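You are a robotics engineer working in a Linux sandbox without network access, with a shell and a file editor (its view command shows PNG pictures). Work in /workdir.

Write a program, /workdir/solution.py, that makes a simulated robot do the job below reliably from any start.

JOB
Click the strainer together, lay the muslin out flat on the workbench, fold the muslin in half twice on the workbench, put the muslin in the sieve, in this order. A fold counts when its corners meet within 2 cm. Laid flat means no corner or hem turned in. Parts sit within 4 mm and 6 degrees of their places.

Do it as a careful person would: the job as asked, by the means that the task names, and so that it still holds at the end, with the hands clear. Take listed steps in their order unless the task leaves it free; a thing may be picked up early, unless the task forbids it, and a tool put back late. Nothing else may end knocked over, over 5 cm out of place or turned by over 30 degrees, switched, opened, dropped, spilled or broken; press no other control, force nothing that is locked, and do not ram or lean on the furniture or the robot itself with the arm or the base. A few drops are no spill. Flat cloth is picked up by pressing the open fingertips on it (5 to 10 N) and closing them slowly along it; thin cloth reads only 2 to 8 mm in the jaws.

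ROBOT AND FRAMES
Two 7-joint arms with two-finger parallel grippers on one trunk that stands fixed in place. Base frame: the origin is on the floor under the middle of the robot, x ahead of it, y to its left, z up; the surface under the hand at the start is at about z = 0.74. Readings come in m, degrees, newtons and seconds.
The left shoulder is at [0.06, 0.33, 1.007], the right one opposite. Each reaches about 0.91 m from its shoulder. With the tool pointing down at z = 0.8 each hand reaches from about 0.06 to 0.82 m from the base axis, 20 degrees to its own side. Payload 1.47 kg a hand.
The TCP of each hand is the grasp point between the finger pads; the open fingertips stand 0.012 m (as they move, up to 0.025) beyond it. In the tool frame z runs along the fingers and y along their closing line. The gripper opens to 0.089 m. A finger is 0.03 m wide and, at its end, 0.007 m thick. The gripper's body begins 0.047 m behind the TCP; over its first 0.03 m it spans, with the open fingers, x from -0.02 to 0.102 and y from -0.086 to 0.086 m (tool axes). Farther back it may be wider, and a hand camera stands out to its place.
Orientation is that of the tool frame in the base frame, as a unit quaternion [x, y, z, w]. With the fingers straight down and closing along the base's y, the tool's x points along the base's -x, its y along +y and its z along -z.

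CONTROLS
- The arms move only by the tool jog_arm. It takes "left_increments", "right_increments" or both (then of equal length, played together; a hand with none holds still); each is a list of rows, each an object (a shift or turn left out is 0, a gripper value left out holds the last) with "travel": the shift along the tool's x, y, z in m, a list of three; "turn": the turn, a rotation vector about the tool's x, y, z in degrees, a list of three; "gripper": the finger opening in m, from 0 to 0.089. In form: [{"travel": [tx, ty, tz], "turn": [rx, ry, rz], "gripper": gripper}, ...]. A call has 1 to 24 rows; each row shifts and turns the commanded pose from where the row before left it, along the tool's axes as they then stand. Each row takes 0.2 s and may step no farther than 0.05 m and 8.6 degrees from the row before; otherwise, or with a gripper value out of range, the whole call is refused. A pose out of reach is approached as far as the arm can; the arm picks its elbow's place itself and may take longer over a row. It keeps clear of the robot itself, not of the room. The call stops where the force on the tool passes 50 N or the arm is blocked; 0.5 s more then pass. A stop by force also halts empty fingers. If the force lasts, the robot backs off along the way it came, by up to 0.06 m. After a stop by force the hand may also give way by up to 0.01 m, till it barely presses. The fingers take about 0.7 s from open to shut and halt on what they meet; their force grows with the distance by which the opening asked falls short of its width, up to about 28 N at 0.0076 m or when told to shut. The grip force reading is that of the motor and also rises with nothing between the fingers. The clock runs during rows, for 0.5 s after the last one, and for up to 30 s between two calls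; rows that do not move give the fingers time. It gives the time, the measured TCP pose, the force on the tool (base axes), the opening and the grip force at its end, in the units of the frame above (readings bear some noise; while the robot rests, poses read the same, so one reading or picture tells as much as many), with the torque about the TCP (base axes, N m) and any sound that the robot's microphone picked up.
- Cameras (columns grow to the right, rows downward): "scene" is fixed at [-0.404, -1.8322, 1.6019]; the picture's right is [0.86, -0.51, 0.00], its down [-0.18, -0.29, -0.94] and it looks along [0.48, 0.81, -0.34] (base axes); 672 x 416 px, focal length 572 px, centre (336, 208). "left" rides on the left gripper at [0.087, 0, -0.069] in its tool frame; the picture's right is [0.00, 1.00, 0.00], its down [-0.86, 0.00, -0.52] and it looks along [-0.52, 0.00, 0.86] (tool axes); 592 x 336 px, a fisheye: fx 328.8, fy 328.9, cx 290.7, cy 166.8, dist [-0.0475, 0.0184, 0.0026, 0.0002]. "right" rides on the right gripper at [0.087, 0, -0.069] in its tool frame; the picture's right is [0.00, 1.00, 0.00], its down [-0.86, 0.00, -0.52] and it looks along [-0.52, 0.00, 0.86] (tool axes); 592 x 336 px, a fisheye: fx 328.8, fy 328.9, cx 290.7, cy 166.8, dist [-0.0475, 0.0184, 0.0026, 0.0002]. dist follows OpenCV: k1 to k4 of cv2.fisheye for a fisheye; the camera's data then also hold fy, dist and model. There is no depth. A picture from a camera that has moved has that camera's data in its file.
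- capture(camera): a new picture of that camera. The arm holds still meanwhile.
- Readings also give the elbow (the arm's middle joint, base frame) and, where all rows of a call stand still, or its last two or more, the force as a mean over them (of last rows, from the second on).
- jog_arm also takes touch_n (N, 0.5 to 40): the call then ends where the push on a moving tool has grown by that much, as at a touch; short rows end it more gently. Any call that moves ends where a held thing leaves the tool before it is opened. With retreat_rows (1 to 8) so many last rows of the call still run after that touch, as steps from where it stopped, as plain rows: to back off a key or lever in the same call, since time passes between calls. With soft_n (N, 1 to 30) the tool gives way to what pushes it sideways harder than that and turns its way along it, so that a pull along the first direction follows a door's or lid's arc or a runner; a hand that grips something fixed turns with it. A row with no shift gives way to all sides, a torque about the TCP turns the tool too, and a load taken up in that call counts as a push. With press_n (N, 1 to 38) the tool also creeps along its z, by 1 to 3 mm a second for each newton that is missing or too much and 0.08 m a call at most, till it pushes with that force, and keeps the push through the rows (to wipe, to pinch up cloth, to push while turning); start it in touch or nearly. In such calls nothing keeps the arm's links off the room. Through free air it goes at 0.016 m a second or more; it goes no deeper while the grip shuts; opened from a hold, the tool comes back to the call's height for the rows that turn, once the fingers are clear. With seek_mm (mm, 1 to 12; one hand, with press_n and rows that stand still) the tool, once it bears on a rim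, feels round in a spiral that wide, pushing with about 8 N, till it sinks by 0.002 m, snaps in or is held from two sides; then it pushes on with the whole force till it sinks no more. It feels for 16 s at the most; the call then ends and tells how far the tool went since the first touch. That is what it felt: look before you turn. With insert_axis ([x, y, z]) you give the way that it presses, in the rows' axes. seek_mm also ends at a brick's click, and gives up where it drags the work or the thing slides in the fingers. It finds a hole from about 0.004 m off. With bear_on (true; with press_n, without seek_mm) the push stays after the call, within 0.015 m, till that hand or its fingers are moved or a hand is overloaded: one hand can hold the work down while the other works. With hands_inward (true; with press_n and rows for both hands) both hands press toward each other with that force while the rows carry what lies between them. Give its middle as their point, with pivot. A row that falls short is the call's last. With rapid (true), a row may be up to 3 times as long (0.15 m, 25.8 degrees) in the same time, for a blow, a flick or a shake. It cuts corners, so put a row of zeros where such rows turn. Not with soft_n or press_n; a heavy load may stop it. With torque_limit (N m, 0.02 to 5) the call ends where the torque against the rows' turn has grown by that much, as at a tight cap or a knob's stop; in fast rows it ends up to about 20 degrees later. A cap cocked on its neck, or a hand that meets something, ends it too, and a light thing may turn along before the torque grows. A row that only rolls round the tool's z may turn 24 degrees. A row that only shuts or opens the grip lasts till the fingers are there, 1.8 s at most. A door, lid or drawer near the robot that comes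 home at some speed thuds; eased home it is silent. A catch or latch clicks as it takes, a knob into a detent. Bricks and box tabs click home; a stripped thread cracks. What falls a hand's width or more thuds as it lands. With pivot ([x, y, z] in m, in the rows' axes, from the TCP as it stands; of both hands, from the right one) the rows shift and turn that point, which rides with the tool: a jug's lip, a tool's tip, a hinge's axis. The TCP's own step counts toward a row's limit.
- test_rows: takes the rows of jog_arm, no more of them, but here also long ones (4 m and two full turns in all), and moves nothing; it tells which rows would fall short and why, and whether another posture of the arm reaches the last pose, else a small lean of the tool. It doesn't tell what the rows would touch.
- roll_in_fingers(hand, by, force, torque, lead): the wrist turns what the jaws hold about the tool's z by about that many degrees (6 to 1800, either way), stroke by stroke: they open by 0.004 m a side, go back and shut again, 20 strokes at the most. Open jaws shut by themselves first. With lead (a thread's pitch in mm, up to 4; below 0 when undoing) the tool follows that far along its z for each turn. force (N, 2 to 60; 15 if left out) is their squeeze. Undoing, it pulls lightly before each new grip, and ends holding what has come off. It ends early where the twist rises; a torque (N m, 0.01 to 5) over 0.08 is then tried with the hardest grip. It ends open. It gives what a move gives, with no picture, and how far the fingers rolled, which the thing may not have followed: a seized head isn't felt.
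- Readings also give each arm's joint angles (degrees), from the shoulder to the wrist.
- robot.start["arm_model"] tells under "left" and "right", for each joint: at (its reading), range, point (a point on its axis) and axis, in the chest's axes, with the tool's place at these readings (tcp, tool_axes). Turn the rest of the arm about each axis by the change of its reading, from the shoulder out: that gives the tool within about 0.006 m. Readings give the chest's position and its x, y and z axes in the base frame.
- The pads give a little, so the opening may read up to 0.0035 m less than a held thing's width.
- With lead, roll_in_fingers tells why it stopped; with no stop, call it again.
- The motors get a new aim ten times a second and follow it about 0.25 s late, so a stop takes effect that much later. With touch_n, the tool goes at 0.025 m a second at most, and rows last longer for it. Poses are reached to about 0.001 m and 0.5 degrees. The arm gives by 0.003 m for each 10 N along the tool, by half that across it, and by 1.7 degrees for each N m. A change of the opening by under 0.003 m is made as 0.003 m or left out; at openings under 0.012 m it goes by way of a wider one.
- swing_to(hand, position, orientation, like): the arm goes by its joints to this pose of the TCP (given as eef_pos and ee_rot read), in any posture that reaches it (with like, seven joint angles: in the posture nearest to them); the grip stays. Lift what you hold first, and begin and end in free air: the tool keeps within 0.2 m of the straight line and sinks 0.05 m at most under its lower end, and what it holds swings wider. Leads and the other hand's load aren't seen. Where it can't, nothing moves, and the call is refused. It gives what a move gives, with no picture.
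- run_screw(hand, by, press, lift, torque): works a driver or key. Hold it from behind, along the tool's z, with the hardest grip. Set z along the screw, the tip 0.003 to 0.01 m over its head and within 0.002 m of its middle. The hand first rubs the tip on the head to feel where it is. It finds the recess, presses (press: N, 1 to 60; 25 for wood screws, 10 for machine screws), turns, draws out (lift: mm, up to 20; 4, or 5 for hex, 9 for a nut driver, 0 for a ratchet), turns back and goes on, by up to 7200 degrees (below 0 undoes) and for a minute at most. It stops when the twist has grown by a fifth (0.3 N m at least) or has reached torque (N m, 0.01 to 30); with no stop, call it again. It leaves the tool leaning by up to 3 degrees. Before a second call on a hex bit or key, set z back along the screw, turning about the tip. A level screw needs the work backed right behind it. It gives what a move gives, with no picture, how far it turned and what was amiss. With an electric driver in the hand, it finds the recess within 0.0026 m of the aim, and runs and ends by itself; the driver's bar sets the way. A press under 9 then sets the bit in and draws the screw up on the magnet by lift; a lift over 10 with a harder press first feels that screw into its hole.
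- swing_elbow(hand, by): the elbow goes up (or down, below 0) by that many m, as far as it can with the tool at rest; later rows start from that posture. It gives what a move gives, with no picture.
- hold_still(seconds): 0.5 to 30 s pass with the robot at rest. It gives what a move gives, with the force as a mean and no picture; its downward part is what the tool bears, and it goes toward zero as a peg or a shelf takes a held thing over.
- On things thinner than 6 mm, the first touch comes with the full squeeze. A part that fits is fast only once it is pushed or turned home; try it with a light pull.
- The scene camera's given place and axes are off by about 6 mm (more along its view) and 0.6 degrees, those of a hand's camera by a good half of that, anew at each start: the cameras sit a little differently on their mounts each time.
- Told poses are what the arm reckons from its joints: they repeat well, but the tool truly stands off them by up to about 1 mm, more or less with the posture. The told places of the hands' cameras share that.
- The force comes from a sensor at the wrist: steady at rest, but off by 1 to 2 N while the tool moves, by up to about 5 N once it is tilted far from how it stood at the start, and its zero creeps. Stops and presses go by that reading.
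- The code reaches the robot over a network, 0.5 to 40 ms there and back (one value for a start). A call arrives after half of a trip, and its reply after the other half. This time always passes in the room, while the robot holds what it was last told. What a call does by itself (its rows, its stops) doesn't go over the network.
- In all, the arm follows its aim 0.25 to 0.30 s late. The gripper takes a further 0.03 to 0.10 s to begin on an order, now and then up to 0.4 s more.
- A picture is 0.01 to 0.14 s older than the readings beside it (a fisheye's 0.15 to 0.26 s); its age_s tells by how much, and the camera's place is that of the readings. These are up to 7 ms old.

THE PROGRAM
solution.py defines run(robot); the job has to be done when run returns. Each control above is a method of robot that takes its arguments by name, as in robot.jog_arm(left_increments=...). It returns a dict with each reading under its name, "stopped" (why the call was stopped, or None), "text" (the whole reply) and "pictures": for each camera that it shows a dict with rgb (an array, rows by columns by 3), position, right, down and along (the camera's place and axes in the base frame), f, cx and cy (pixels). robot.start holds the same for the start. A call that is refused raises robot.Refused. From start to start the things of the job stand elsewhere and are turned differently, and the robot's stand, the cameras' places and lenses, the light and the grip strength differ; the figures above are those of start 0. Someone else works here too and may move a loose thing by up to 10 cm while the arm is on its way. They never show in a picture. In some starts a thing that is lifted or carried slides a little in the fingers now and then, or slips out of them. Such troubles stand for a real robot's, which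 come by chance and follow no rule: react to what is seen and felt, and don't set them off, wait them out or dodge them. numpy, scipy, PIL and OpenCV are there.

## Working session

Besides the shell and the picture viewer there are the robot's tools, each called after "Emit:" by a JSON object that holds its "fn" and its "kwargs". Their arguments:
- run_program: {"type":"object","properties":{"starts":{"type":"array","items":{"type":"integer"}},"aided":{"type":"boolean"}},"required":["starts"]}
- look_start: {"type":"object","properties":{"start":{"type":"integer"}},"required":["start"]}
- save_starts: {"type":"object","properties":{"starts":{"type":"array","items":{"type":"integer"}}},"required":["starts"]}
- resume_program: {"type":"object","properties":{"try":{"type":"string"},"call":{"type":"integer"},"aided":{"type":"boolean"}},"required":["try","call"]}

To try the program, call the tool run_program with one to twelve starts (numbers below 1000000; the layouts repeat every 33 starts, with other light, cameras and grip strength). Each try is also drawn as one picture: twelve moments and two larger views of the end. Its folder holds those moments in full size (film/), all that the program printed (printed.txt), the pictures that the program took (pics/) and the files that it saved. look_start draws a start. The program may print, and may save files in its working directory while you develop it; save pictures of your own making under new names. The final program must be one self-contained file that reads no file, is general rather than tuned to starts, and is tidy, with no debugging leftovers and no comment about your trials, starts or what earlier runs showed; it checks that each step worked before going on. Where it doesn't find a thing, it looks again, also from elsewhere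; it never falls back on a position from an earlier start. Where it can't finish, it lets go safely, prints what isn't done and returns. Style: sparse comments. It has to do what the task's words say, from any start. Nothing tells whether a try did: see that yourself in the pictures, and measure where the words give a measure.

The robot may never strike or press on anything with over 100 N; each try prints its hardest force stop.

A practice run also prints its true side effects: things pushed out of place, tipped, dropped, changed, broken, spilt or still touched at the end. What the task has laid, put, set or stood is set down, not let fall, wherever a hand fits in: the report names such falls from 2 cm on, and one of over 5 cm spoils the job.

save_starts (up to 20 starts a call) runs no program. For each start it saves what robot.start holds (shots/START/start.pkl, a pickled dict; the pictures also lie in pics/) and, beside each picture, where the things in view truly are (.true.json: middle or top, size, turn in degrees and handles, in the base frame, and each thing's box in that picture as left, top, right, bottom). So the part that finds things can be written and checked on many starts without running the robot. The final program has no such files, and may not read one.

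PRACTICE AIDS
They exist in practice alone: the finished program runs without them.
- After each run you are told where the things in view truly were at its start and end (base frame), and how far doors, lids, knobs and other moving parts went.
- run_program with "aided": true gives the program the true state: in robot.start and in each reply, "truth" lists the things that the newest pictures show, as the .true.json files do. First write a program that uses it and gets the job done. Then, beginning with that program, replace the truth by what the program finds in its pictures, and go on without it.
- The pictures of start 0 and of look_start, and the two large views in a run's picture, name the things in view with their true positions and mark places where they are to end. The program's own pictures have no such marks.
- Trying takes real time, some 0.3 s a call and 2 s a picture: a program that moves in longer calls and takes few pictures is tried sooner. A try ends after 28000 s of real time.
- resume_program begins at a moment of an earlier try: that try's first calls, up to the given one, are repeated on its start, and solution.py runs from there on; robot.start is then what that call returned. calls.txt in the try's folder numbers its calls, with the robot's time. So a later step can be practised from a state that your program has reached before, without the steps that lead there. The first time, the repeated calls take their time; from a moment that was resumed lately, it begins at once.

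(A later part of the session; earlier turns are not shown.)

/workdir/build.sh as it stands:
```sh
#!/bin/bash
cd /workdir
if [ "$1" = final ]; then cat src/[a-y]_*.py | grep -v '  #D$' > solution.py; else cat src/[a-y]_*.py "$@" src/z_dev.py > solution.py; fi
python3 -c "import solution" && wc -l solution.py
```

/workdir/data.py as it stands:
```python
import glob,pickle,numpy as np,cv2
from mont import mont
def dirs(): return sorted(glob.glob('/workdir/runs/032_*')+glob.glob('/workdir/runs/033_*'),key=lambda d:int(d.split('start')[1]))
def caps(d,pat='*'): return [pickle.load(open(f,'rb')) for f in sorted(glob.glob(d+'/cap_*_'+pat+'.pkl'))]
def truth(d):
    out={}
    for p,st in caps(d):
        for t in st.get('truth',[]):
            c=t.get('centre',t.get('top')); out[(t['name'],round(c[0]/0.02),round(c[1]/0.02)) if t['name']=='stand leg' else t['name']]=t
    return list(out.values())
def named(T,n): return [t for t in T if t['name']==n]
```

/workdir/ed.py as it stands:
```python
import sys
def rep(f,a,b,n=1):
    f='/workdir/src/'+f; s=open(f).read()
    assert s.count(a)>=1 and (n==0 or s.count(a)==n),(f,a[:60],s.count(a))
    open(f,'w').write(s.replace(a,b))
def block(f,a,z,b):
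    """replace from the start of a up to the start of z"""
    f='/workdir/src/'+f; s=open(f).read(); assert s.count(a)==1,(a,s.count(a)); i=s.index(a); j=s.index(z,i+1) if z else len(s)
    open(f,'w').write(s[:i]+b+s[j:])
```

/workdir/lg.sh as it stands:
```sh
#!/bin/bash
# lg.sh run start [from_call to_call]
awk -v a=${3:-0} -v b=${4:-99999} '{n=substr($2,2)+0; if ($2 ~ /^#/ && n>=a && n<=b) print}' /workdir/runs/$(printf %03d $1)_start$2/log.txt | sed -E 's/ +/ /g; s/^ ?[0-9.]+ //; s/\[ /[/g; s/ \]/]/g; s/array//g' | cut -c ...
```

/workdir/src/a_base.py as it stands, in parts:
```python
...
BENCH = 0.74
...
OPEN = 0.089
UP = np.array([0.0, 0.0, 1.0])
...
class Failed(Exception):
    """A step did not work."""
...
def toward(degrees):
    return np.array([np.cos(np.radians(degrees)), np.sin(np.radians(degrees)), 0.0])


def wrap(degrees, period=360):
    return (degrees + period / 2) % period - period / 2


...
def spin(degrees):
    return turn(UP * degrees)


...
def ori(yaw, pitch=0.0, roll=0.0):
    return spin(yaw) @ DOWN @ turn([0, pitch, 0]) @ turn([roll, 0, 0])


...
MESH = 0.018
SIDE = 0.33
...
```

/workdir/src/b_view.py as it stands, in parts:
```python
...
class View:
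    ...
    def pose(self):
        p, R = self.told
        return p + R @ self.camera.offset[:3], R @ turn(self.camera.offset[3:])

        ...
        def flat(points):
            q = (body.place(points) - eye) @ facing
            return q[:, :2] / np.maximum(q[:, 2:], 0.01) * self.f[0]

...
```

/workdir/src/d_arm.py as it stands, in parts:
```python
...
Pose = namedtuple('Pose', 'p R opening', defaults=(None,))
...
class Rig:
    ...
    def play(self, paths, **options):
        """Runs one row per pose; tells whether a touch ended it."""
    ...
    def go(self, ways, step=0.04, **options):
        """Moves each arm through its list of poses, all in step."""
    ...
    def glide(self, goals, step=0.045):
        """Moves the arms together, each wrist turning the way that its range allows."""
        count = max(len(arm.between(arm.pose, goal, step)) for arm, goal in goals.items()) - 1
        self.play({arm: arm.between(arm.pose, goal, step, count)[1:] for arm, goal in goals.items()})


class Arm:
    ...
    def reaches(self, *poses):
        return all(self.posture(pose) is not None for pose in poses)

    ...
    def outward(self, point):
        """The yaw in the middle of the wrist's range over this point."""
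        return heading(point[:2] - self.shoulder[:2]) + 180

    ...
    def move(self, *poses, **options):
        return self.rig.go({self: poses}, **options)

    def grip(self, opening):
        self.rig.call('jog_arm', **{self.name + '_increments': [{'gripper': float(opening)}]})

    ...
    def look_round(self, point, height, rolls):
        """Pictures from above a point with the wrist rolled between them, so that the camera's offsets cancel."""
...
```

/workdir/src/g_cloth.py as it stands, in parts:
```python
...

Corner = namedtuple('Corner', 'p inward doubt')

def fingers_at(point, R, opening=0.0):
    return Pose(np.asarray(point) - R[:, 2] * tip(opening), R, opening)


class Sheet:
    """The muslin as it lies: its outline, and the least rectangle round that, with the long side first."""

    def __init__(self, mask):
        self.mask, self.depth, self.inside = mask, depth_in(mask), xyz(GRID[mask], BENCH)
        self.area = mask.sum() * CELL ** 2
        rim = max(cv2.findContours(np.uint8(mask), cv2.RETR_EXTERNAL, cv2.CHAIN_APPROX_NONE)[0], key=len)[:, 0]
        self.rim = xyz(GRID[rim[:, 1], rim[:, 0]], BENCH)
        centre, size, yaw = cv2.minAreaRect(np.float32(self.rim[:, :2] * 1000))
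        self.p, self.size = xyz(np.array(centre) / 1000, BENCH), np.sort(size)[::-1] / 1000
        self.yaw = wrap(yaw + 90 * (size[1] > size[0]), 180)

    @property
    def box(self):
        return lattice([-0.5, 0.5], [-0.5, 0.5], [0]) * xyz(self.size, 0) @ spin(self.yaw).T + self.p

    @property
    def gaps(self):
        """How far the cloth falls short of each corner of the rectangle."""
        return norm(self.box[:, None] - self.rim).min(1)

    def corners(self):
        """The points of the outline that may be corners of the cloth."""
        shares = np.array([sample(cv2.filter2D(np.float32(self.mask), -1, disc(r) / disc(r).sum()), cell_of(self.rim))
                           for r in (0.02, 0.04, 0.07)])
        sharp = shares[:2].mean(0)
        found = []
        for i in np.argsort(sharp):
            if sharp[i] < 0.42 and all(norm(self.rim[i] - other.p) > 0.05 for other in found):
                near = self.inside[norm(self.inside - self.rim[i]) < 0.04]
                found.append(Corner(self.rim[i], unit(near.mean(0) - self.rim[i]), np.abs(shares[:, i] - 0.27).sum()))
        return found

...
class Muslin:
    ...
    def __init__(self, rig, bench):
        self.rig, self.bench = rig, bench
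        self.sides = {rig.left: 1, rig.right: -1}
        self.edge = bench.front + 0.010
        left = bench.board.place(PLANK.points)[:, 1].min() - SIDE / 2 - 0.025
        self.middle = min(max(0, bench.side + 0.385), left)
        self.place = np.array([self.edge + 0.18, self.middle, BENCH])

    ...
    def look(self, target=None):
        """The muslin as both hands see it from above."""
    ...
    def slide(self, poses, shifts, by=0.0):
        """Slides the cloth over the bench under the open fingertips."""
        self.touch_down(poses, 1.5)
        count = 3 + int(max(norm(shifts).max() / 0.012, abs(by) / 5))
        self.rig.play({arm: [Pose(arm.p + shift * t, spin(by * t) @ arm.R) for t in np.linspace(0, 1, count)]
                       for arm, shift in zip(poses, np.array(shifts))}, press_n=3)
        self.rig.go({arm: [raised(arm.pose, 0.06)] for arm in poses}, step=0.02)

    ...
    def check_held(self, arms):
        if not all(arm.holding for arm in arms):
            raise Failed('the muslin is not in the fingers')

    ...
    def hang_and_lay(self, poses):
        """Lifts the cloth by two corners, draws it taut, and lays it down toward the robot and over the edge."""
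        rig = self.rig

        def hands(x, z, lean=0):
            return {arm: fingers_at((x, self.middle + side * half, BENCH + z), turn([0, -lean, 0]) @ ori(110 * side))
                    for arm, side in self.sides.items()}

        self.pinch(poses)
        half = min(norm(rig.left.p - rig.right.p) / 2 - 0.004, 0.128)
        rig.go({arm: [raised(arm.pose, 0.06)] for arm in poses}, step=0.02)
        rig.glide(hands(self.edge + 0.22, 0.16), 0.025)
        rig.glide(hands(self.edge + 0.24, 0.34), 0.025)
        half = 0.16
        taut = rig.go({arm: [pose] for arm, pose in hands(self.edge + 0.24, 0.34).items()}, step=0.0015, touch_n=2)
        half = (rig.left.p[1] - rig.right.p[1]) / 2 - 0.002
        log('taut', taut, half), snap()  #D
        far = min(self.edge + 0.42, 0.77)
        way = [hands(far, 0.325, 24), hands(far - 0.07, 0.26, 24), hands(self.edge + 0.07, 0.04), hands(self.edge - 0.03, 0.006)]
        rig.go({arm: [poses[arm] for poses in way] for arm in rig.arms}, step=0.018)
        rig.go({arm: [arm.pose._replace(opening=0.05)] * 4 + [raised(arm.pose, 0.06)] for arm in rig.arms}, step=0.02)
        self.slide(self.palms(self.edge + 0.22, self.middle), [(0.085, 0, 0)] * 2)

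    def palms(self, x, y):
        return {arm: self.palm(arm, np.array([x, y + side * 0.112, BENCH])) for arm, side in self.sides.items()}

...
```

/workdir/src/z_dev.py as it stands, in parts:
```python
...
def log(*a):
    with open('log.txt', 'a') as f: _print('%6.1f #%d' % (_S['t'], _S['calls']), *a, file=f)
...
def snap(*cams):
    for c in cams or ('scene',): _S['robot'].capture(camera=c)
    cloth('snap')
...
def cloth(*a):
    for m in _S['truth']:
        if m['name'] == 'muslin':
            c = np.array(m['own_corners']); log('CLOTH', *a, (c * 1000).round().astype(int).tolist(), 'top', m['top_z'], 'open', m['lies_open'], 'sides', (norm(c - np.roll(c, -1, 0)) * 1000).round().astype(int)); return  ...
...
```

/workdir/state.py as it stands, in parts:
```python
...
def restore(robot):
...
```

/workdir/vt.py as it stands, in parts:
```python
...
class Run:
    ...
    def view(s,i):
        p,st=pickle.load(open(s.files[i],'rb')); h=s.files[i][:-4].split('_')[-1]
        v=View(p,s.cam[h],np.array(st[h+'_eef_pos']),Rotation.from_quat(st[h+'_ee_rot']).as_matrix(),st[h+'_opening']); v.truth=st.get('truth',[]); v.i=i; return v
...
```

```bash
cd /workdir; W=240 ./lg.sh 47 18 | grep -v -E 'F \[.*g 0.0[4-8]'; python3 t19.py 47 18 $(./lg.sh 47 18 | awk '/CLOTH look/{print substr($1,2)} /CLOTH snap/{print "s" substr($1,2)}')
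```

```text
#7 CLOTH look [0.744 -0.37] [0.244 0.232] yaw -85.6 area 0.353 [18. 26. 69. 73.] [[853, -275, 741], [817, -387, 741], [768, -489, 752], [630, -271, 742]] top 0.802 open 0.35 sides [118 114 258 223]
#7 corners [([770, -488], 138, 0.07), ([844, -264], -120, 0.04), ([630, -272], -38, 0.11), ([824, -420], 81, 0.17), ([862, -386], 166, 0.31)]
#7 pair inf
#9 . r [0.639 -0.2839 0.9269] [-3 43 8 61 2 95 21] F [-0.3, 0.2, 0.3] g 0.0 21.7 
#10 . r [0.6378 -0.2833 0.8063] [-2 48 7 72 2 79 20] F [-0.5, 0.4, -0.2] g 0.0 22.7 
#11 . r [0.6401 -0.283 0.7817] [-2 50 7 72 2 77 20] F [-0.3, 0.2, 0.5] g 0.0 22.2 {'touch_n': 4}
#12 . r [0.6399 -0.2827 0.7691] [-2 51 7 72 2 75 20] F [-0.4, 0.1, 1.1] g 0.0 22.8 {'touch_n': 1.5}
#13 . r [0.569 -0.0302 0.7689] [17 49 12 78 5 68 42] F [-0.6, 0.2, 0.9] g 0.0 22.5 {'press_n': 3}
#14 . r [0.523 0.1351 0.7689] [33 62 14 56 5 74 56] F [-0.9, 0.2, 3.2] g 0.0 22.7 {'press_n': 3}
#15 . r [0.5234 0.1342 0.8282] [32 58 14 53 6 80 57] F [-0.5, 0.4, 0.4] g 0.0 22.1 
#16 . r [0.5247 0.1351 0.931] [34 60 14 32 5 98 61] F [-0.1, 0.2, 0.4] g 0.0 22.5 
#20 CLOTH look [0.643 -0.038] [0.335 0.306] yaw 83.9 area 0.669 [56. 1. 121. 14.] [[763, -65, 741], [789, -143, 741], [474, -188, 741], [524, 143, 741]] top 0.786 open 0.66 sides [82 318 335 317]
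#20 corners [([474, -188], 40, 0.04), ([524, 142], -64, 0.1), ([784, -154], 158, 0.16)]
#20 pair 0.2004256356295962
#26 . l [0.5392 0.1092 0.7658] [13 29 12 115 -10 37 -33] F [0.3, -1.7, 5.7] g 0.0021 27.4 {'press_n': 7}
#26 . r [0.5017 -0.1645 0.7659] [-4 22 24 128 -17 32 -7] F [0.3, 2.3, 6.4] g 0.0021 28.1 {'press_n': 7}
#27 . l [0.5375 0.1093 0.8206] [11 22 14 114 -7 44 -34] F [-0.5, -2.6, 0.4] g 0.0021 27.7 
#27 . r [0.4999 -0.1645 0.8211] [-7 14 28 128 -10 40 -12] F [0.2, 3.4, 0.2] g 0.0021 28.0 
#28 . l [0.6107 0.1221 0.9251] [9 26 14 90 -7 65 -44] F [-0.1, 0.6, 0.3] g 0.0021 28.4 
#28 . r [0.6108 -0.1363 0.9238] [-5 27 31 92 -15 65 -41] F [-0.7, 1.0, 0.1] g 0.0021 28.3 
#29 . l [0.63 0.12 1.104] [13 33 14 49 -8 98 -46] F [-0.1, 0.4, 0.3] g 0.0021 27.9 
#29 . r [0.6305 -0.1353 1.1053] [4 34 29 51 -16 99 -44] F [-0.4, 0.3, -0.1] g 0.0021 28.2 
#30 . l [0.6287 0.1298 1.1038] [12 31 14 52 -8 97 -47] F [-0.4, -1.1, 0.7] g 0.0021 28.2 {'touch_n': 2}
#30 . r [0.6301 -0.1446 1.1049] [2 32 29 53 -16 98 -45] F [-0.3, 2.0, 0.0] g 0.0021 27.7 {'touch_n': 2}
#30 taut True 0.1352
#31 CLOTH snap [[635, 134, 807], [614, -144, 797], [620, -170, 1094], [613, 152, 1061]] top 1.094 open 0.13 sides [279 298 324 256]
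#32 . l [0.5625 0.1273 0.9011] [10 12 14 117 -10 43 -40] F [0.0, 0.3, 0.4] g 0.0021 27.6 
#32 . r [0.5622 -0.1433 0.9014] [-6 12 29 118 -15 42 -38] F [0.0, 0.5, 0.3] g 0.0021 27.3 
#33 . l [0.3597 0.1285 0.7703] [13 4 20 151 -3 25 -34] F [-0.1, 0.5, 0.6] g 0.0021 27.5 
#33 . r [0.3594 -0.1425 0.769] [-3 4 34 153 -5 24 -34] F [-0.3, 0.4, 0.2] g 0.0021 27.9 
#46 CLOTH look [0.566 0.003] [0.337 0.335] yaw 1.5 area 1.016 [2. 2. 8. 6.] [[731, 172, 741], [737, -155, 741], [405, -169, 749], [393, 163, 741]] top 0.749 open 0.99 sides [327 332 332 338]
#46 END wall 210 cpu 3
```

View /workdir/tmp/a.png

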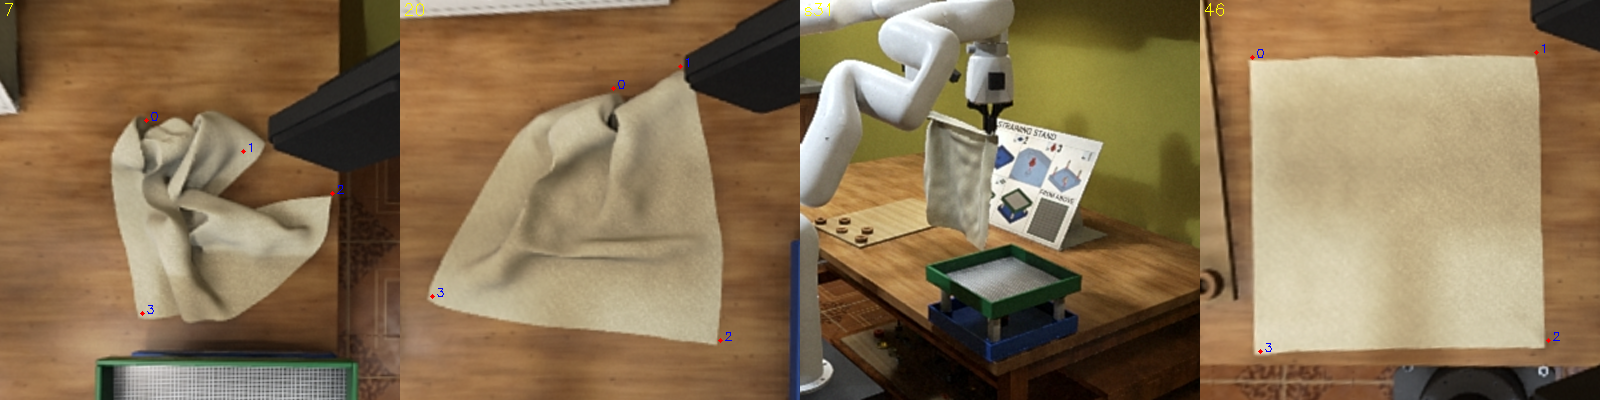

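```bash
cd /workdir; python3 - <<'E'
from ed import *
rep('g_cloth.py','''    def corners(self):''','''    @property
    def far_edge(self):
        return self.box[np.argsort(self.box[:, 0])[2:]].mean(0)

    def corners(self):''')
rep('g_cloth.py',"Corner = namedtuple","""FOLD = [(-0.278, 0.025, -15), (-0.248, 0.040, 10), (-0.198, 0.060, 30), (-0.138, 0.065, 35), (-0.078, 0.050, 35),
        (-0.033, 0.025, 35), (-0.014, 0.012, 35)]
Corner = namedtuple""")
rep('g_cloth.py','''class Sheet:''','''def scooping(side, roll):
    """The hand with its fingers closing fore and aft, its camera inward, and pointing ahead for a roll below 0."""
    return ori(90 * side, 0, -roll * side)


class Sheet:''')
s=open('src/g_cloth.py').read().rstrip('\n')+'''

    def push(self, sheet, shift, by):
        """Shifts the cloth and turns it about its middle, keeping it flat."""
        if sheet.size[1] > 0.25:
            poses = self.palms(sheet.p[0] + 0.09 * np.sign(shift[0]), sheet.p[1])
            return self.slide(poses, [shift + (spin(by) - np.eye(3)) @ (pose.p - sheet.p) for pose in poses.values()], by)
        arm = self.rig.right
        middle = arm.outward(sheet.p) - by / 2
        self.slide({arm: fingers_at(sheet.p, ori(middle + wrap(sheet.yaw + 90 - middle, 90 + 90 * (sheet.size[0] > 0.25))), OPEN)}, [shift], by)

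    def line_up(self, y, across=False):
        """Brings a hem, or a corner, of the cloth just over the front edge."""
        for _ in range(5):
            sheet = self.look()
            by = wrap(45 * across - sheet.yaw, 90)
            centre = sheet.p if across else sheet.far_edge - toward(-by) * SIDE / 2
            shift = np.array([self.edge + (0.078 if across else 0.144), y, BENCH]) - centre
            log('line up', shift, by)  #D
            if abs(shift[0]) + abs(np.radians(by)) * sheet.size[1] / 3 < 0.005 and abs(shift[1]) < 0.02:
                return sheet
            self.push(sheet, shift, by)
        raise Failed('the muslin does not line up with the edge')

    def scoop(self, places):
        """Gets one finger under what hangs over the edge, lifts it level and shuts the other finger on it."""
        def hands(x, z, opening=0.085):
            poses = {}
            for arm, y in places.items():
                R = scooping(self.sides[arm], -33)
                poses[arm] = fingers_at([self.edge + x, y, BENCH + z] - R[:, 1] * self.sides[arm] * opening / 2, R, opening)
            return poses

        self.rig.glide(hands(0.06, 0.17))
        self.follow([hands(-0.02, 0.08), hands(-0.036, 0.005), hands(-0.024, -0.015), hands(-0.004, -0.028)], 0.02)
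        steps = [hands(-0.004, z) for z in np.linspace(-0.028, 0.005, 7)]
        steps += [hands(-0.004, 0.005, opening) for opening in np.r_[np.linspace(0.085, 0, 12), 0, 0]]
        self.rig.play({arm: [poses[arm] for poses in steps] for arm in places})
        snap('right', 'scene')  #D
        self.check_held(places)

    def follow(self, steps, step):
        self.rig.go({arm: [poses[arm] for poses in steps] for arm in steps[0]}, step)

    def fold(self, sheet, spans):
        """Takes the near hem over onto the far one."""
        far, along = sheet.far_edge, toward(wrap(sheet.yaw, 90))

        def hands(x, z, roll, opening=0.0):
            return {arm: fingers_at(far + along * x + np.cross(UP, along) * span + UP * z,
                                    scooping(self.sides[arm], roll))._replace(opening=opening) for arm, span in spans.items()}

        most = next(roll for roll in range(35, -35, -3)
                    if all(arm.reaches(pose) for arm, pose in hands(0.016, 0.05, roll).items()))
        log('fold', far, most)  #D
        self.scoop({arm: pose.p[1] for arm, pose in hands(-0.313, 0, 0).items()})
        self.follow([hands(x, z, min(roll, most)) for x, z, roll in FOLD], 0.015)
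        snap('right', 'scene')  #D
        self.check_held(spans)
        self.follow([hands(*FOLD[-1][:2], most, 0.016)] * 4 + [hands(0.016, 0.016, most, 0.016), hands(0.016, 0.05, most, 0.016)], 0.01)
        self.follow([hands(-0.03, 0.12, min(most, 0), 0.016)], 0.03)

    def transfer(self, sheet):
        """Lifts the folded cloth by its four corners and lays it along the diagonal of the sieve."""
        arm, tray = self.rig.right, self.bench.tray
        R = spin(wrap(tray.yaw, 90) - 45)

        def over_sieve(along, z, roll):
            return fingers_at(tray.p + R[:, 0] * along + UP * (MESH + z), R @ scooping(-1, roll))

        y = sheet.box[sheet.box[:, 0].argmin(), 1]
        self.scoop({arm: y})
        arm.move(fingers_at((self.edge + 0.01, y, BENCH + 0.06), scooping(-1, -40)),
                 fingers_at((self.edge + 0.09, y, BENCH + 0.22), scooping(-1, -35)),
                 fingers_at((self.edge + 0.18, y - 0.03, BENCH + 0.35), scooping(-1, -35)),
                 over_sieve(0.135, 0.255, -35), over_sieve(0.115, 0.196, -35), over_sieve(0.056, 0.127, -42),
                 over_sieve(-0.023, 0.059, -42), over_sieve(-0.062, 0.025, -33), step=0.02)
        snap('right', 'scene')  #D
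        self.check_held([arm])
        arm.grip(0.025)
        arm.move(Pose(arm.p - arm.R[:, 2] * 0.08, arm.R), step=0.015)


'''
open('src/g_cloth.py','w').write(s)
E
cat > x3.py <<'E'
def run(robot):
    rig, b, m = restore(robot)
    m.fold(m.line_up(m.middle), {rig.left: 0.138, rig.right: -0.138})
    s = m.look()
    m.push(s, np.array([-0.03, -0.0, 0]), 96)
    m.fold(m.line_up(m.middle - 0.06), {rig.right: 0})
    s = m.look()
    m.push(s, np.array([-0.06, 0, 0]), 138)
    m.transfer(m.line_up(m.middle - 0.03, True))
    rig.right.look_round(b.tray.p, 0.24, (-85, 85)); cloth()
E
./build.sh state.py x3.py; tail -1 runs/047_start18/calls.txt
cat > cl.sh <<'E'
#!/bin/bash
# cl.sh run start [from to]: cloth log and pictures
W=240 ./lg.sh "$@" | grep -v ' \. [lr] '
python3 t19.py $1 $2 $(./lg.sh "$@" | awk '/CLOTH look/{print substr($1,2)} /CLOTH snap/{print "s" substr($1,2)}' | tail -${N:-12})
E
chmod +x cl.sh
```

```text
1753 solution.py
312 525.3 s capture
```

Emit:
{"fn": "resume_program", "kwargs": {"try": "047_start18", "call": 312, "aided": true}}

```text
start 18: the program ran to its end; ended at 562 s after 25 calls; force stops 1, the hardest at 61 N; side effects: strain cloth is still touched; picture: runs/048_start18/film.png
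truly, at the start (base frame, m): catch basin middle [0.517, -0.324, 0.758], turned -87.0 degrees; mesh tray middle [0.683, 0.333, 0.773], turned -84.0 degrees; drain plug middle [0.46, 0.353, 0.766], turned -125.0 degrees; stand leg middle [0.4, 0.287, 0.751], turned 95.0 degrees; stand leg middle [0.533, 0.351, 0.79], turned -51.0 degrees; stand leg middle [0.518, 0.294, 0.79], turned 28.0 degrees; stand leg middle [0.588, 0.066, 0.781], turned -146.0 degrees; muslin middle [0.761, -0.338, 0.759], its own corners [[0.853, -0.275, 0.741], [0.817, -0.387, 0.741], [0.768, -0.489, 0.752], [0.63, -0.271, 0.742]], 35% lying open; workbench top [0.78, 0.25, 0.74], turned -90.0 degrees; sieve top [0.683, 0.333, 0.767], turned -84.0 degrees; strainer board middle [0.623, 0.327, 0.751], turned -84.0 degrees
truly, at the end (base frame, m): catch basin middle [0.483, -0.382, 0.758], turned -90.0 degrees; mesh tray middle [0.483, -0.383, 0.84], turned -90.0 degrees; drain plug middle [0.483, -0.382, 0.763], turned -169.0 degrees; stand leg middle [0.566, -0.301, 0.787], turned -133.0 degrees; stand leg middle [0.402, -0.3, 0.787], turned -82.0 degrees; stand leg middle [0.565, -0.465, 0.787], turned -2.0 degrees; stand leg middle [0.401, -0.464, 0.787], turned -176.0 degrees; muslin middle [0.531, -0.006, 0.741], its own corners [[0.698, 0.16, 0.742], [0.694, -0.17, 0.741], [0.379, -0.168, 0.763], [0.381, 0.153, 0.762]], 97% lying open; workbench top [0.78, 0.25, 0.74], turned -90.0 degrees; sieve top [0.483, -0.383, 0.835], turned -90.0 degrees; strainer board middle [0.623, 0.327, 0.751], turned -84.0 degrees
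EXC Failed('stopped in row 4 (left hand): the force on the tool passed its limit at 61 N (the readings are from after the stop); the commanded pose is now the measured one')
```

```bash
cd /workdir; ./cl.sh 48 18
```

```text
#7 CLOTH look [0.566 0.001] [0.34 0.338] yaw -88.3 area 1.019 [3. 6. 2. 11.] [[731, 172, 741], [737, -155, 741], [405, -169, 749], [393, 163, 741]] top 0.749 open 0.99 sides [327 332 332 338]
#7 line up [-0.0357 -0.0086 0.] -1.7357046604156494
#19 CLOTH look [0.542 -0.005] [0.334 0.316] yaw -90.0 area 0.967 [2. 4. 0. 7.] [[701, 160, 742], [698, -169, 741], [364, -170, 743], [364, 156, 735]] top 0.746 open 0.98 sides [329 334 326 337]
#19 line up [-0.0007 -0.0025 0.] 0.0
#19 fold [0.7 -0.005 0.74] 5
#24 CLOTH snap [[699, 161, 742], [696, -169, 741], [381, -169, 760], [370, 157, 756]] top 0.76 open 0.98 sides [330 316 326 329]
#25 !! ['stopped in row 4 (left hand): the force on the tool passed its limit at 61 N (the readings are from after the stop); the commanded pose is now the mea']
#25 Traceback (most recent call last):
#25 END wall 69 cpu 1
```

```bash
cd /workdir; W=200 ./lg.sh 48 18 19; python3 t19.py 48 18 r23 s24
```

```text
#19 CLOTH look [0.542 -0.005] [0.334 0.316] yaw -90.0 area 0.967 [2. 4. 0. 7.] [[701, 160, 742], [698, -169, 741], [364, -170, 743], [364, 156, 735]] top 0.746 open 0.98 sides [329 334 326 337]
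#19 line up [-0.0007 -0.0025 0.] 0.0
#19 fold [0.7 -0.005 0.74] 5
#20 . l [0.4788 0.1327 0.9439] [-25 -24 56 149 10 17 -65] F [-0.2, 0.3, 0.8] g 0.0849 0.0 
#20 . r [0.4781 -0.1425 0.9444] [-33 -32 64 148 32 20 -83] F [-0.1, 0.2, 0.0] g 0.0849 0.1 
#21 . l [0.4094 0.1335 0.7472] [-83 -31 125 161 -2 -22 -37] F [-10.5, 0.4, 7.4] g 0.0876 7.6 
#21 . r [0.4094 -0.1437 0.7468] [7 13 20 148 -118 20 51] F [-7.4, 0.2, 5.3] g 0.0867 4.9 
#22 . l [0.3693 0.1343 0.7596] [-65 -29 115 168 4 -19 -36] F [-18.3, 1.2, 0.1] g 0.0045 28.1 
#22 . r [0.3695 -0.1433 0.7606] [10 5 22 155 -114 20 52] F [-12.1, -1.1, 0.1] g 0.0039 28.1 
#24 CLOTH snap [[699, 161, 742], [696, -169, 741], [381, -169, 760], [370, 157, 756]] top 0.76 open 0.98 sides [330 316 326 329]
#25 . l [0.379 0.1334 0.7651] [-72 -15 112 162 -3 -2 -46] F [-0.6, 1.9, 6.0] g 0.0021 28.2 
#25 . r [0.3763 -0.1424 0.7654] [8 5 18 154 -84 11 16] F [-0.7, 0.4, 4.9] g 0.0021 27.2 
#25 !! ['stopped in row 4 (left hand): the force on the tool passed its limit at 61 N (the readings are from after the stop); the commanded pose is now the mea']
#25 Traceback (most recent call last):
#25 END wall 69 cpu 1
```

View /workdir/runs/048_start18/film.png

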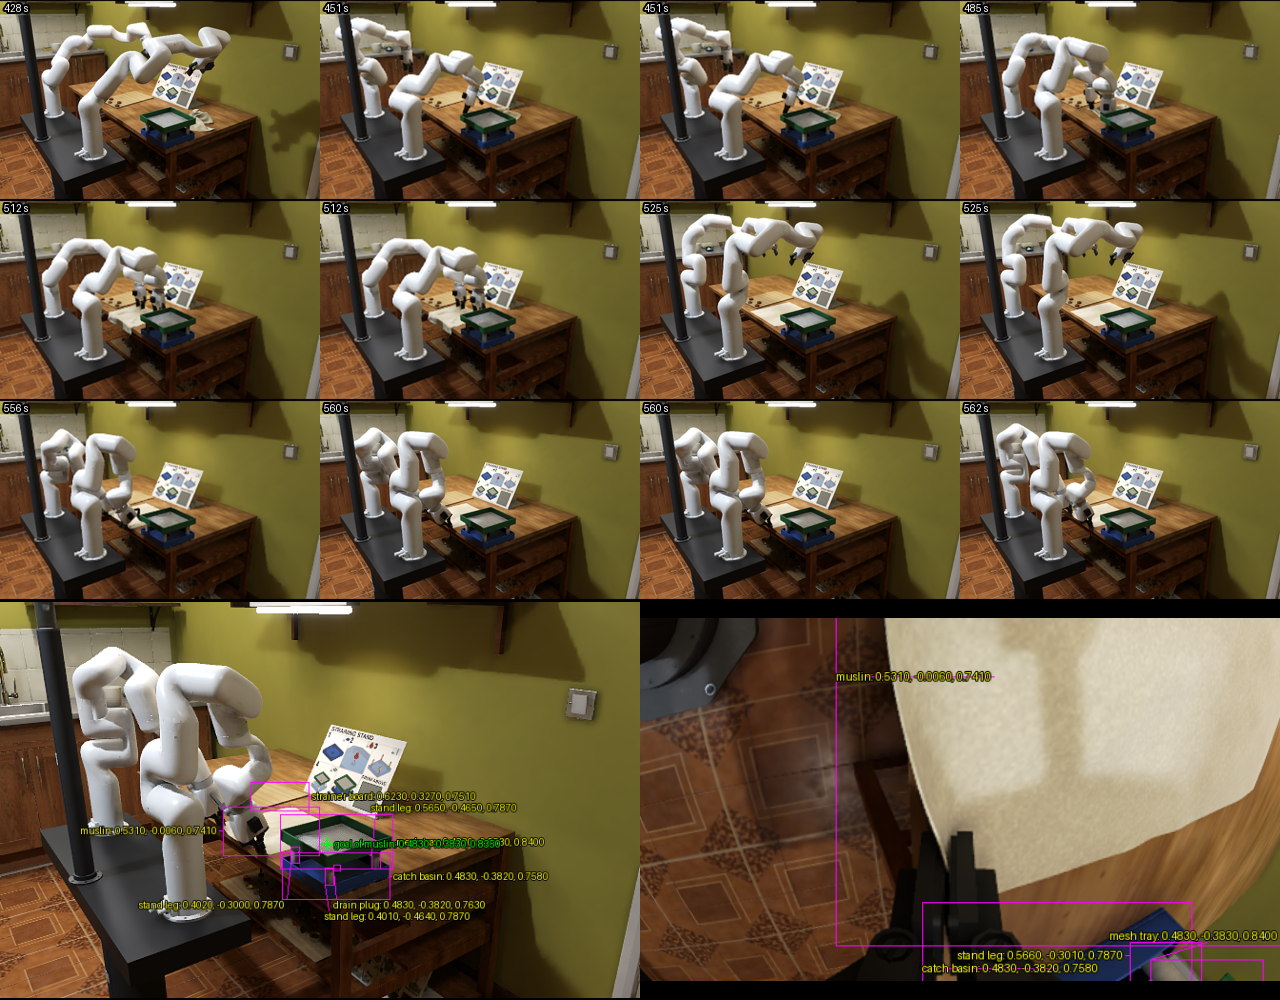

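```bash
cd /workdir; python3 - <<'E'
from ed import *
rep('g_cloth.py',"self.edge = bench.front + 0.010","self.edge = bench.front")
rep('g_cloth.py',"self.edge + 0.18, self.middle, BENCH","self.edge + 0.19, self.middle, BENCH")
rep('g_cloth.py',"min(self.edge + 0.42, 0.77)","min(self.edge + 0.43, 0.77)")
rep('g_cloth.py',"hands(self.edge + 0.07, 0.04), hands(self.edge - 0.03, 0.006)","hands(self.edge + 0.08, 0.04), hands(self.edge - 0.02, 0.006)")
rep('g_cloth.py',"self.palms(self.edge + 0.22, self.middle)","self.palms(self.edge + 0.23, self.middle)")
rep('g_cloth.py',"(0.078 if across else 0.144)","(0.086 if across else 0.151)")
rep('g_cloth.py',"[hands(-0.02, 0.08), hands(-0.036, 0.005), hands(-0.024, -0.015), hands(-0.004, -0.028)]","[hands(-0.012, 0.07), hands(-0.028, 0.005), hands(-0.016, -0.016), hands(-0.002, -0.026)]")
rep('g_cloth.py',"[hands(-0.004, z) for z in np.linspace(-0.028, 0.005, 7)]","[hands(-0.002, z) for z in np.r_[np.linspace(-0.026, 0.009, 7), 0.009]]")
rep('g_cloth.py',"hands(-0.004, 0.005, opening)","hands(0.001, 0.009, opening)")
rep('g_cloth.py',"FOLD = [(-0.278, 0.025, -15), (-0.248, 0.040, 10)","FOLD = [(-0.283, 0.030, -15), (-0.248, 0.043, 10)")
E
./build.sh state.py x3.py
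```

```text
1753 solution.py
```

Emit:
{"fn": "resume_program", "kwargs": {"try": "047_start18", "call": 312, "aided": true}}

```text
start 18: the program ran to its end; ended at 729 s after 126 calls; force stops 0; side effects: none; picture: runs/049_start18/film.png
truly, at the start (base frame, m): catch basin middle [0.517, -0.324, 0.758], turned -87.0 degrees; mesh tray middle [0.683, 0.333, 0.773], turned -84.0 degrees; drain plug middle [0.46, 0.353, 0.766], turned -125.0 degrees; stand leg middle [0.4, 0.287, 0.751], turned 95.0 degrees; stand leg middle [0.533, 0.351, 0.79], turned -51.0 degrees; stand leg middle [0.518, 0.294, 0.79], turned 28.0 degrees; stand leg middle [0.588, 0.066, 0.781], turned -146.0 degrees; muslin middle [0.761, -0.338, 0.759], its own corners [[0.853, -0.275, 0.741], [0.817, -0.387, 0.741], [0.768, -0.489, 0.752], [0.63, -0.271, 0.742]], 35% lying open; workbench top [0.78, 0.25, 0.74], turned -90.0 degrees; sieve top [0.683, 0.333, 0.767], turned -84.0 degrees; strainer board middle [0.623, 0.327, 0.751], turned -84.0 degrees
truly, at the end (base frame, m): catch basin middle [0.483, -0.382, 0.758], turned -90.0 degrees; mesh tray middle [0.483, -0.383, 0.84], turned -90.0 degrees; drain plug middle [0.483, -0.382, 0.763], turned -169.0 degrees; stand leg middle [0.566, -0.301, 0.787], turned -133.0 degrees; stand leg middle [0.402, -0.3, 0.787], turned -82.0 degrees; stand leg middle [0.565, -0.465, 0.787], turned -2.0 degrees; stand leg middle [0.401, -0.464, 0.787], turned -176.0 degrees; muslin middle [0.484, -0.389, 0.838], its own corners [[0.407, -0.31, 0.84], [0.425, -0.333, 0.835], [0.408, -0.315, 0.835], [0.406, -0.308, 0.835]], 26% lying open; workbench top [0.78, 0.25, 0.74], turned -90.0 degrees; sieve top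 [0.483, -0.383, 0.835], turned -90.0 degrees; strainer board middle [0.623, 0.327, 0.751], turned -84.0 degrees
```

```bash
cd /workdir; ./cl.sh 49 18;  W=200 ./lg.sh 49 18 19 34 | grep ' \. '
```

```text
#7 CLOTH look [0.567 0.003] [0.339 0.337] yaw 1.5 area 1.020 [1. 3. 9. 7.] [[731, 172, 741], [737, -155, 741], [405, -169, 749], [393, 163, 741]] top 0.749 open 0.99 sides [327 332 332 338]
#7 line up [-0.04 -0.011 0.] -1.4878675937652588
#19 CLOTH look [0.539 -0.009] [0.334 0.31] yaw -90.0 area 0.949 [0. 3. 0. 7.] [[695, 159, 742], [694, -170, 741], [360, -173, 737], [362, 154, 728]] top 0.747 open 0.98 sides [329 334 327 333]
#19 line up [0.0023 0.0015 0.] 0.0
#19 fold [0.694 -0.009 0.74] 8
#24 CLOTH snap [[693, 159, 742], [690, -170, 741], [366, -166, 770], [369, 153, 756]] top 0.77 open 0.97 sides [329 325 319 324]
#28 CLOTH snap [[696, 160, 742], [698, -169, 741], [683, -167, 776], [676, 153, 765]] top 0.776 open 0.49 sides [329 38 320 31]
#35 CLOTH look [0.617 -0.008] [0.336 0.172] yaw 89.6 area 0.514 [5. 6. 6. 6.] [[696, 160, 741], [698, -169, 741], [704, -172, 743], [705, 156, 743]] top 0.755 open 0.49 sides [329 7 328 10]
#46 CLOTH look [0.586 -0.013] [0.336 0.169] yaw -1.8 area 0.507 [7. 6. 6. 3.] [[424, 71, 741], [751, 63, 741], [756, 69, 742], [428, 78, 743]] top 0.753 open 0.5 sides [327 8 328 8]
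#46 line up [-0.0581 -0.054 0.] 1.8125534057617188
#57 CLOTH look [0.541 -0.067] [0.319 0.17] yaw 1.5 area 0.478 [0. 5. 8. 6.] [[365, 10, 734], [690, 21, 741], [693, 27, 742], [367, 17, 740]] top 0.752 open 0.51 sides [325 7 326 9]
#57 line up [-0.0041 -0.0004 0.] -1.5174140930175781
#68 CLOTH look [0.539 -0.069] [0.313 0.17] yaw 0.8 area 0.475 [0. 2. 8. 4.] [[363, 11, 732], [688, 17, 741], [692, 23, 742], [364, 18, 740]] top 0.752 open 0.51 sides [325 7 328 11]
#68 line up [0.0009 0.0016 0.] -0.7588401436805725
#68 fold [0.6954 -0.067 0.74] 2
#73 CLOTH snap [[358, 9, 752], [688, 17, 741], [691, 22, 742], [364, 16, 760]] top 0.766 open 0.51 sides [330 6 328 12]
#77 CLOTH snap [[702, 13, 763], [695, 15, 741], [699, 21, 741], [708, 11, 743]] top 0.779 open 0.24 sides [23 7 14 21]
#84 CLOTH look [0.627 -0.066] [0.169 0.166] yaw 2.3 area 0.256 [2. 5. 4. 3.] [[705, 17, 744], [695, 15, 740], [699, 21, 741], [709, 21, 741]] top 0.759 open 0.26 sides [11 7 10 6]
#97 CLOTH look [0.561 -0.066] [0.169 0.168] yaw -41.6 area 0.256 [3. 6. 3. 4.] [[450, -73, 744], [459, -78, 740], [452, -79, 741], [445, -73, 742]] top 0.758 open 0.26 sides [11 7 9 5]
#97 line up [-0.0952 0.0289 0.] -3.3664627075195312
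#108 CLOTH look [0.466 -0.037] [0.168 0.168] yaw 44.4 area 0.246 [4. 37. 5. 6.] [[355, -39, 740], [364, -44, 737], [357, -44, 736], [350, -38, 737]] top 0.758 open 0.27 sides [11 7 9 6]
#108 line up [0.0004 -0.0009 0.] 0.616058349609375
#113 CLOTH snap [[362, -37, 778], [380, -42, 751], [376, -43, 757], [375, -34, 758]] top 0.778 open 0.25 sides [33 7 9 24]
#118 CLOTH snap [[425, -326, 886], [435, -342, 858], [431, -341, 865], [437, -333, 865]] top 0.886 open 0.24 sides [34 8 10 25]
#126 CLOTH [[407, -310, 840], [425, -333, 835], [408, -315, 835], [406, -308, 835]] top 0.853 open 0.26 sides [30 25 7 5]
#126 END wall 467 cpu 3
#20 . l [0.4685 0.1292 0.9443] [-23 -26 55 150 12 17 -66] F [0.0, 0.4, 0.4] g 0.0849 0.1 
#20 . r [0.4695 -0.1459 0.9443] [-31 -34 63 150 34 21 -84] F [-0.3, 0.1, 0.1] g 0.0849 0.2 
#21 . l [0.4063 0.1283 0.7486] [-80 -32 124 161 0 -21 -37] F [-0.4, 0.3, 0.6] g 0.0849 0.1 
#21 . r [0.4066 -0.1478 0.7487] [6 12 21 149 -120 21 53] F [-0.3, 0.4, 0.0] g 0.0849 0.1 
#22 . l [0.3675 0.1293 0.7694] [-59 -28 111 168 6 -17 -38] F [-0.2, 0.5, 0.7] g 0.0111 28.1 
#22 . r [0.3677 -0.1471 0.7695] [9 2 22 157 -112 19 50] F [-0.3, 0.2, 0.2] g 0.012 27.6 
#25 . l [0.6531 0.1292 0.7958] [-136 -56 139 73 37 73 -90] F [-0.2, 0.3, 0.3] g 0.0111 27.3 
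#25 . r [0.6533 -0.1474 0.7947] [5 48 16 76 -10 65 -68] F [-0.3, 0.3, -0.2] g 0.012 27.5 
#26 . l [0.6836 0.1286 0.7762] [-142 -64 140 60 38 76 -89] F [-0.5, 0.3, 0.8] g 0.0111 27.1 
#26 . r [0.683 -0.1476 0.7752] [7 56 15 64 -11 69 -69] F [-0.4, 0.4, 0.2] g 0.012 27.3 
#29 . l [0.7133 0.1291 0.8142] [-152 -71 142 35 38 89 -84] F [0.1, 0.4, 0.2] g 0.0159 0.1 
#29 . r [0.7138 -0.1479 0.8139] [9 64 14 43 -11 82 -71] F [-0.4, 0.4, 0.0] g 0.0159 0.0 
#30 . l [0.6647 0.1286 0.8846] [-132 -46 134 77 33 71 -89] F [-0.3, 0.4, 0.5] g 0.0159 0.0 
#30 . r [0.6642 -0.1469 0.8842] [5 37 16 80 -11 64 -67] F [-0.4, 0.4, 0.2] g 0.0159 0.2 
#31 . l [0.6646 0.1288 0.9303] [-132 -44 133 72 32 77 -88] F [-0.3, 0.4, 0.6] g 0.0159 0.0 
#31 . r [0.6642 -0.1467 0.9298] [5 35 17 76 -10 71 -68] F [-0.2, 0.4, 0.2] g 0.0159 0.0 
#32 . l [0.5695 0.1549 1.1299] [-136 -9 133 91 48 86 -97] F [-0.6, -0.2, 0.1] g 0.0888 0.1 
#32 . r [0.5699 -0.1711 1.131] [-22 7 24 92 38 82 -93] F [-0.2, 0.2, 0.0] g 0.0888 0.0 
```

View /workdir/tmp/a.png

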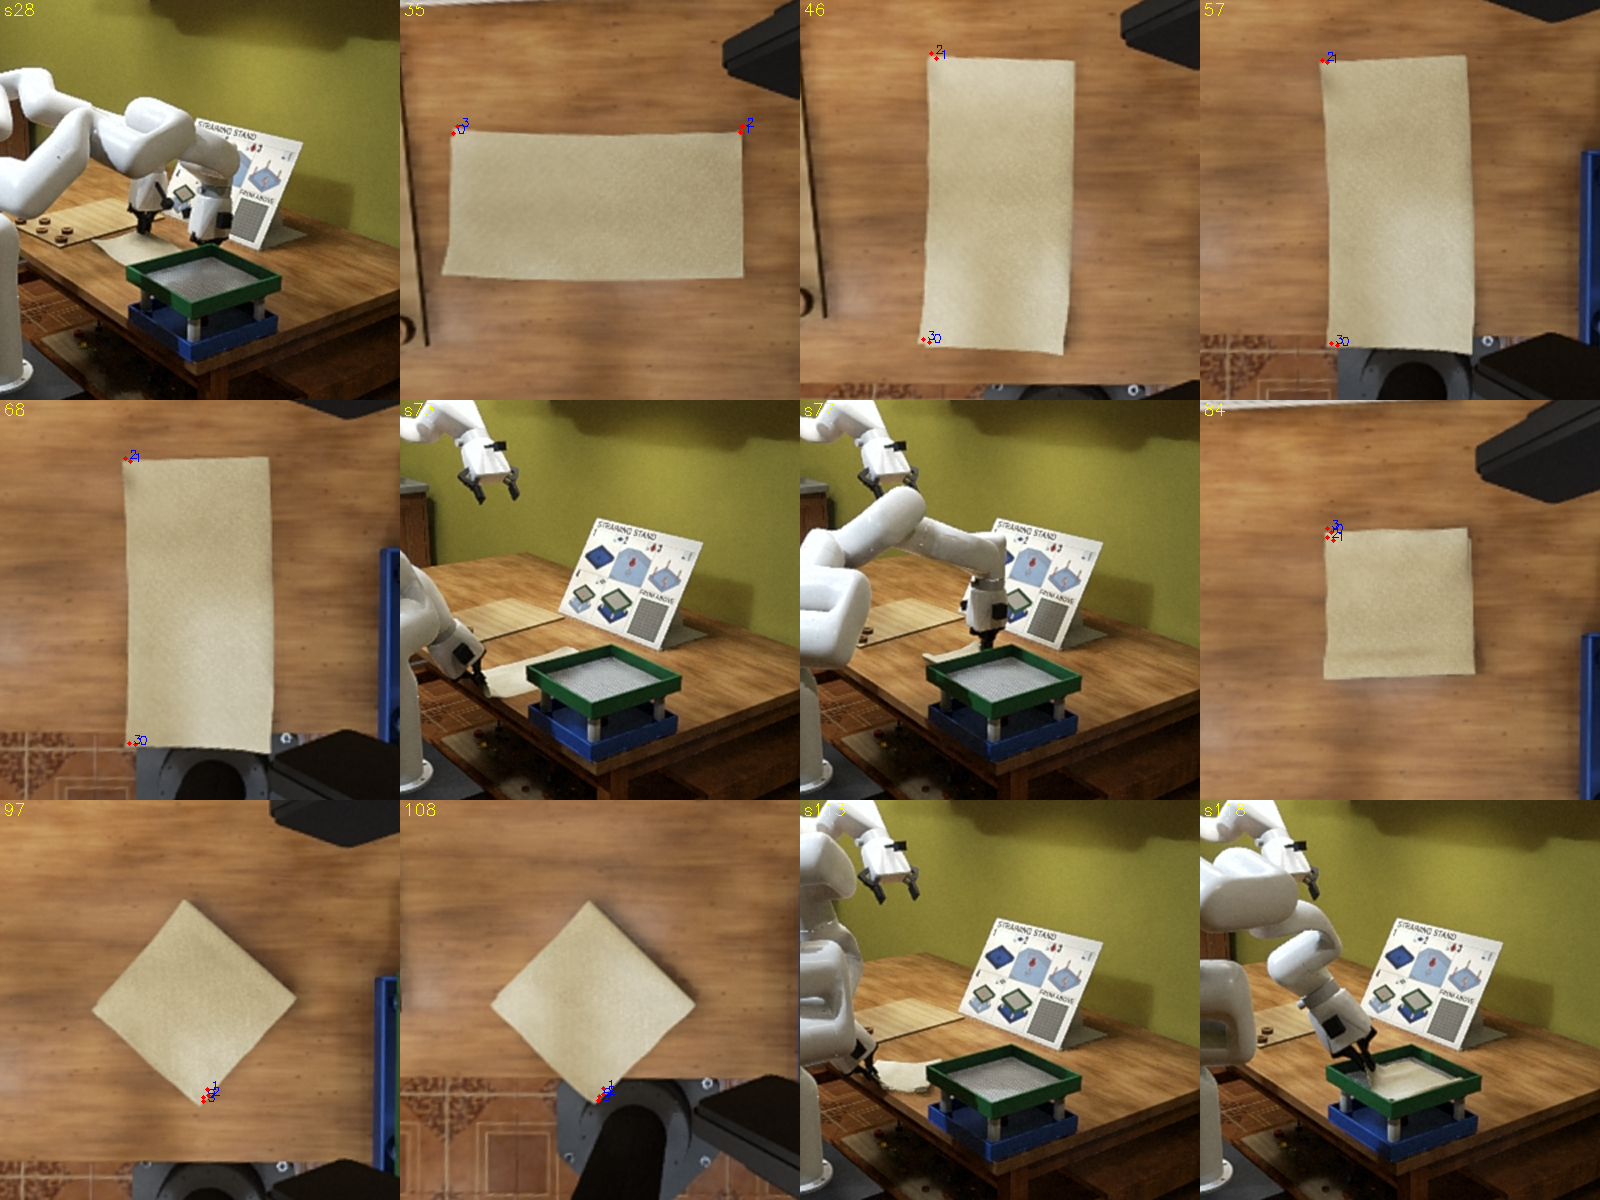

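```bash
cd /workdir; ls runs/049_start18 | grep cap | tail -3; cat > t20.py <<'E'
from vt import *
r0=Run(38,18)
r=Run.__new__(Run); r.d='runs/049_start18'; r.cam=r0.cam
r.files={int(os.path.basename(f).split('_')[1]):f for f in glob.glob(r.d+'/cap_*.pkl')}
rows=[]
for i in (108,123,126):
    v=r.view(i); g=lambda a: cv2.applyColorMap(np.uint8(np.clip(a,0,1)*255),cv2.COLORMAP_TURBO)
    rows.append(np.hstack([v.rgb[...,::-1].astype(np.uint8),g(v.pale/1.5),g(cv2.GaussianBlur(np.abs(v.detail),(0,0),2)*10)]))
cv2.imwrite('tmp/a.png',np.vstack(rows))
E
python3 t20.py
```

```text
cap_118_scene.pkl
cap_123_right.pkl
cap_126_right.pkl
```

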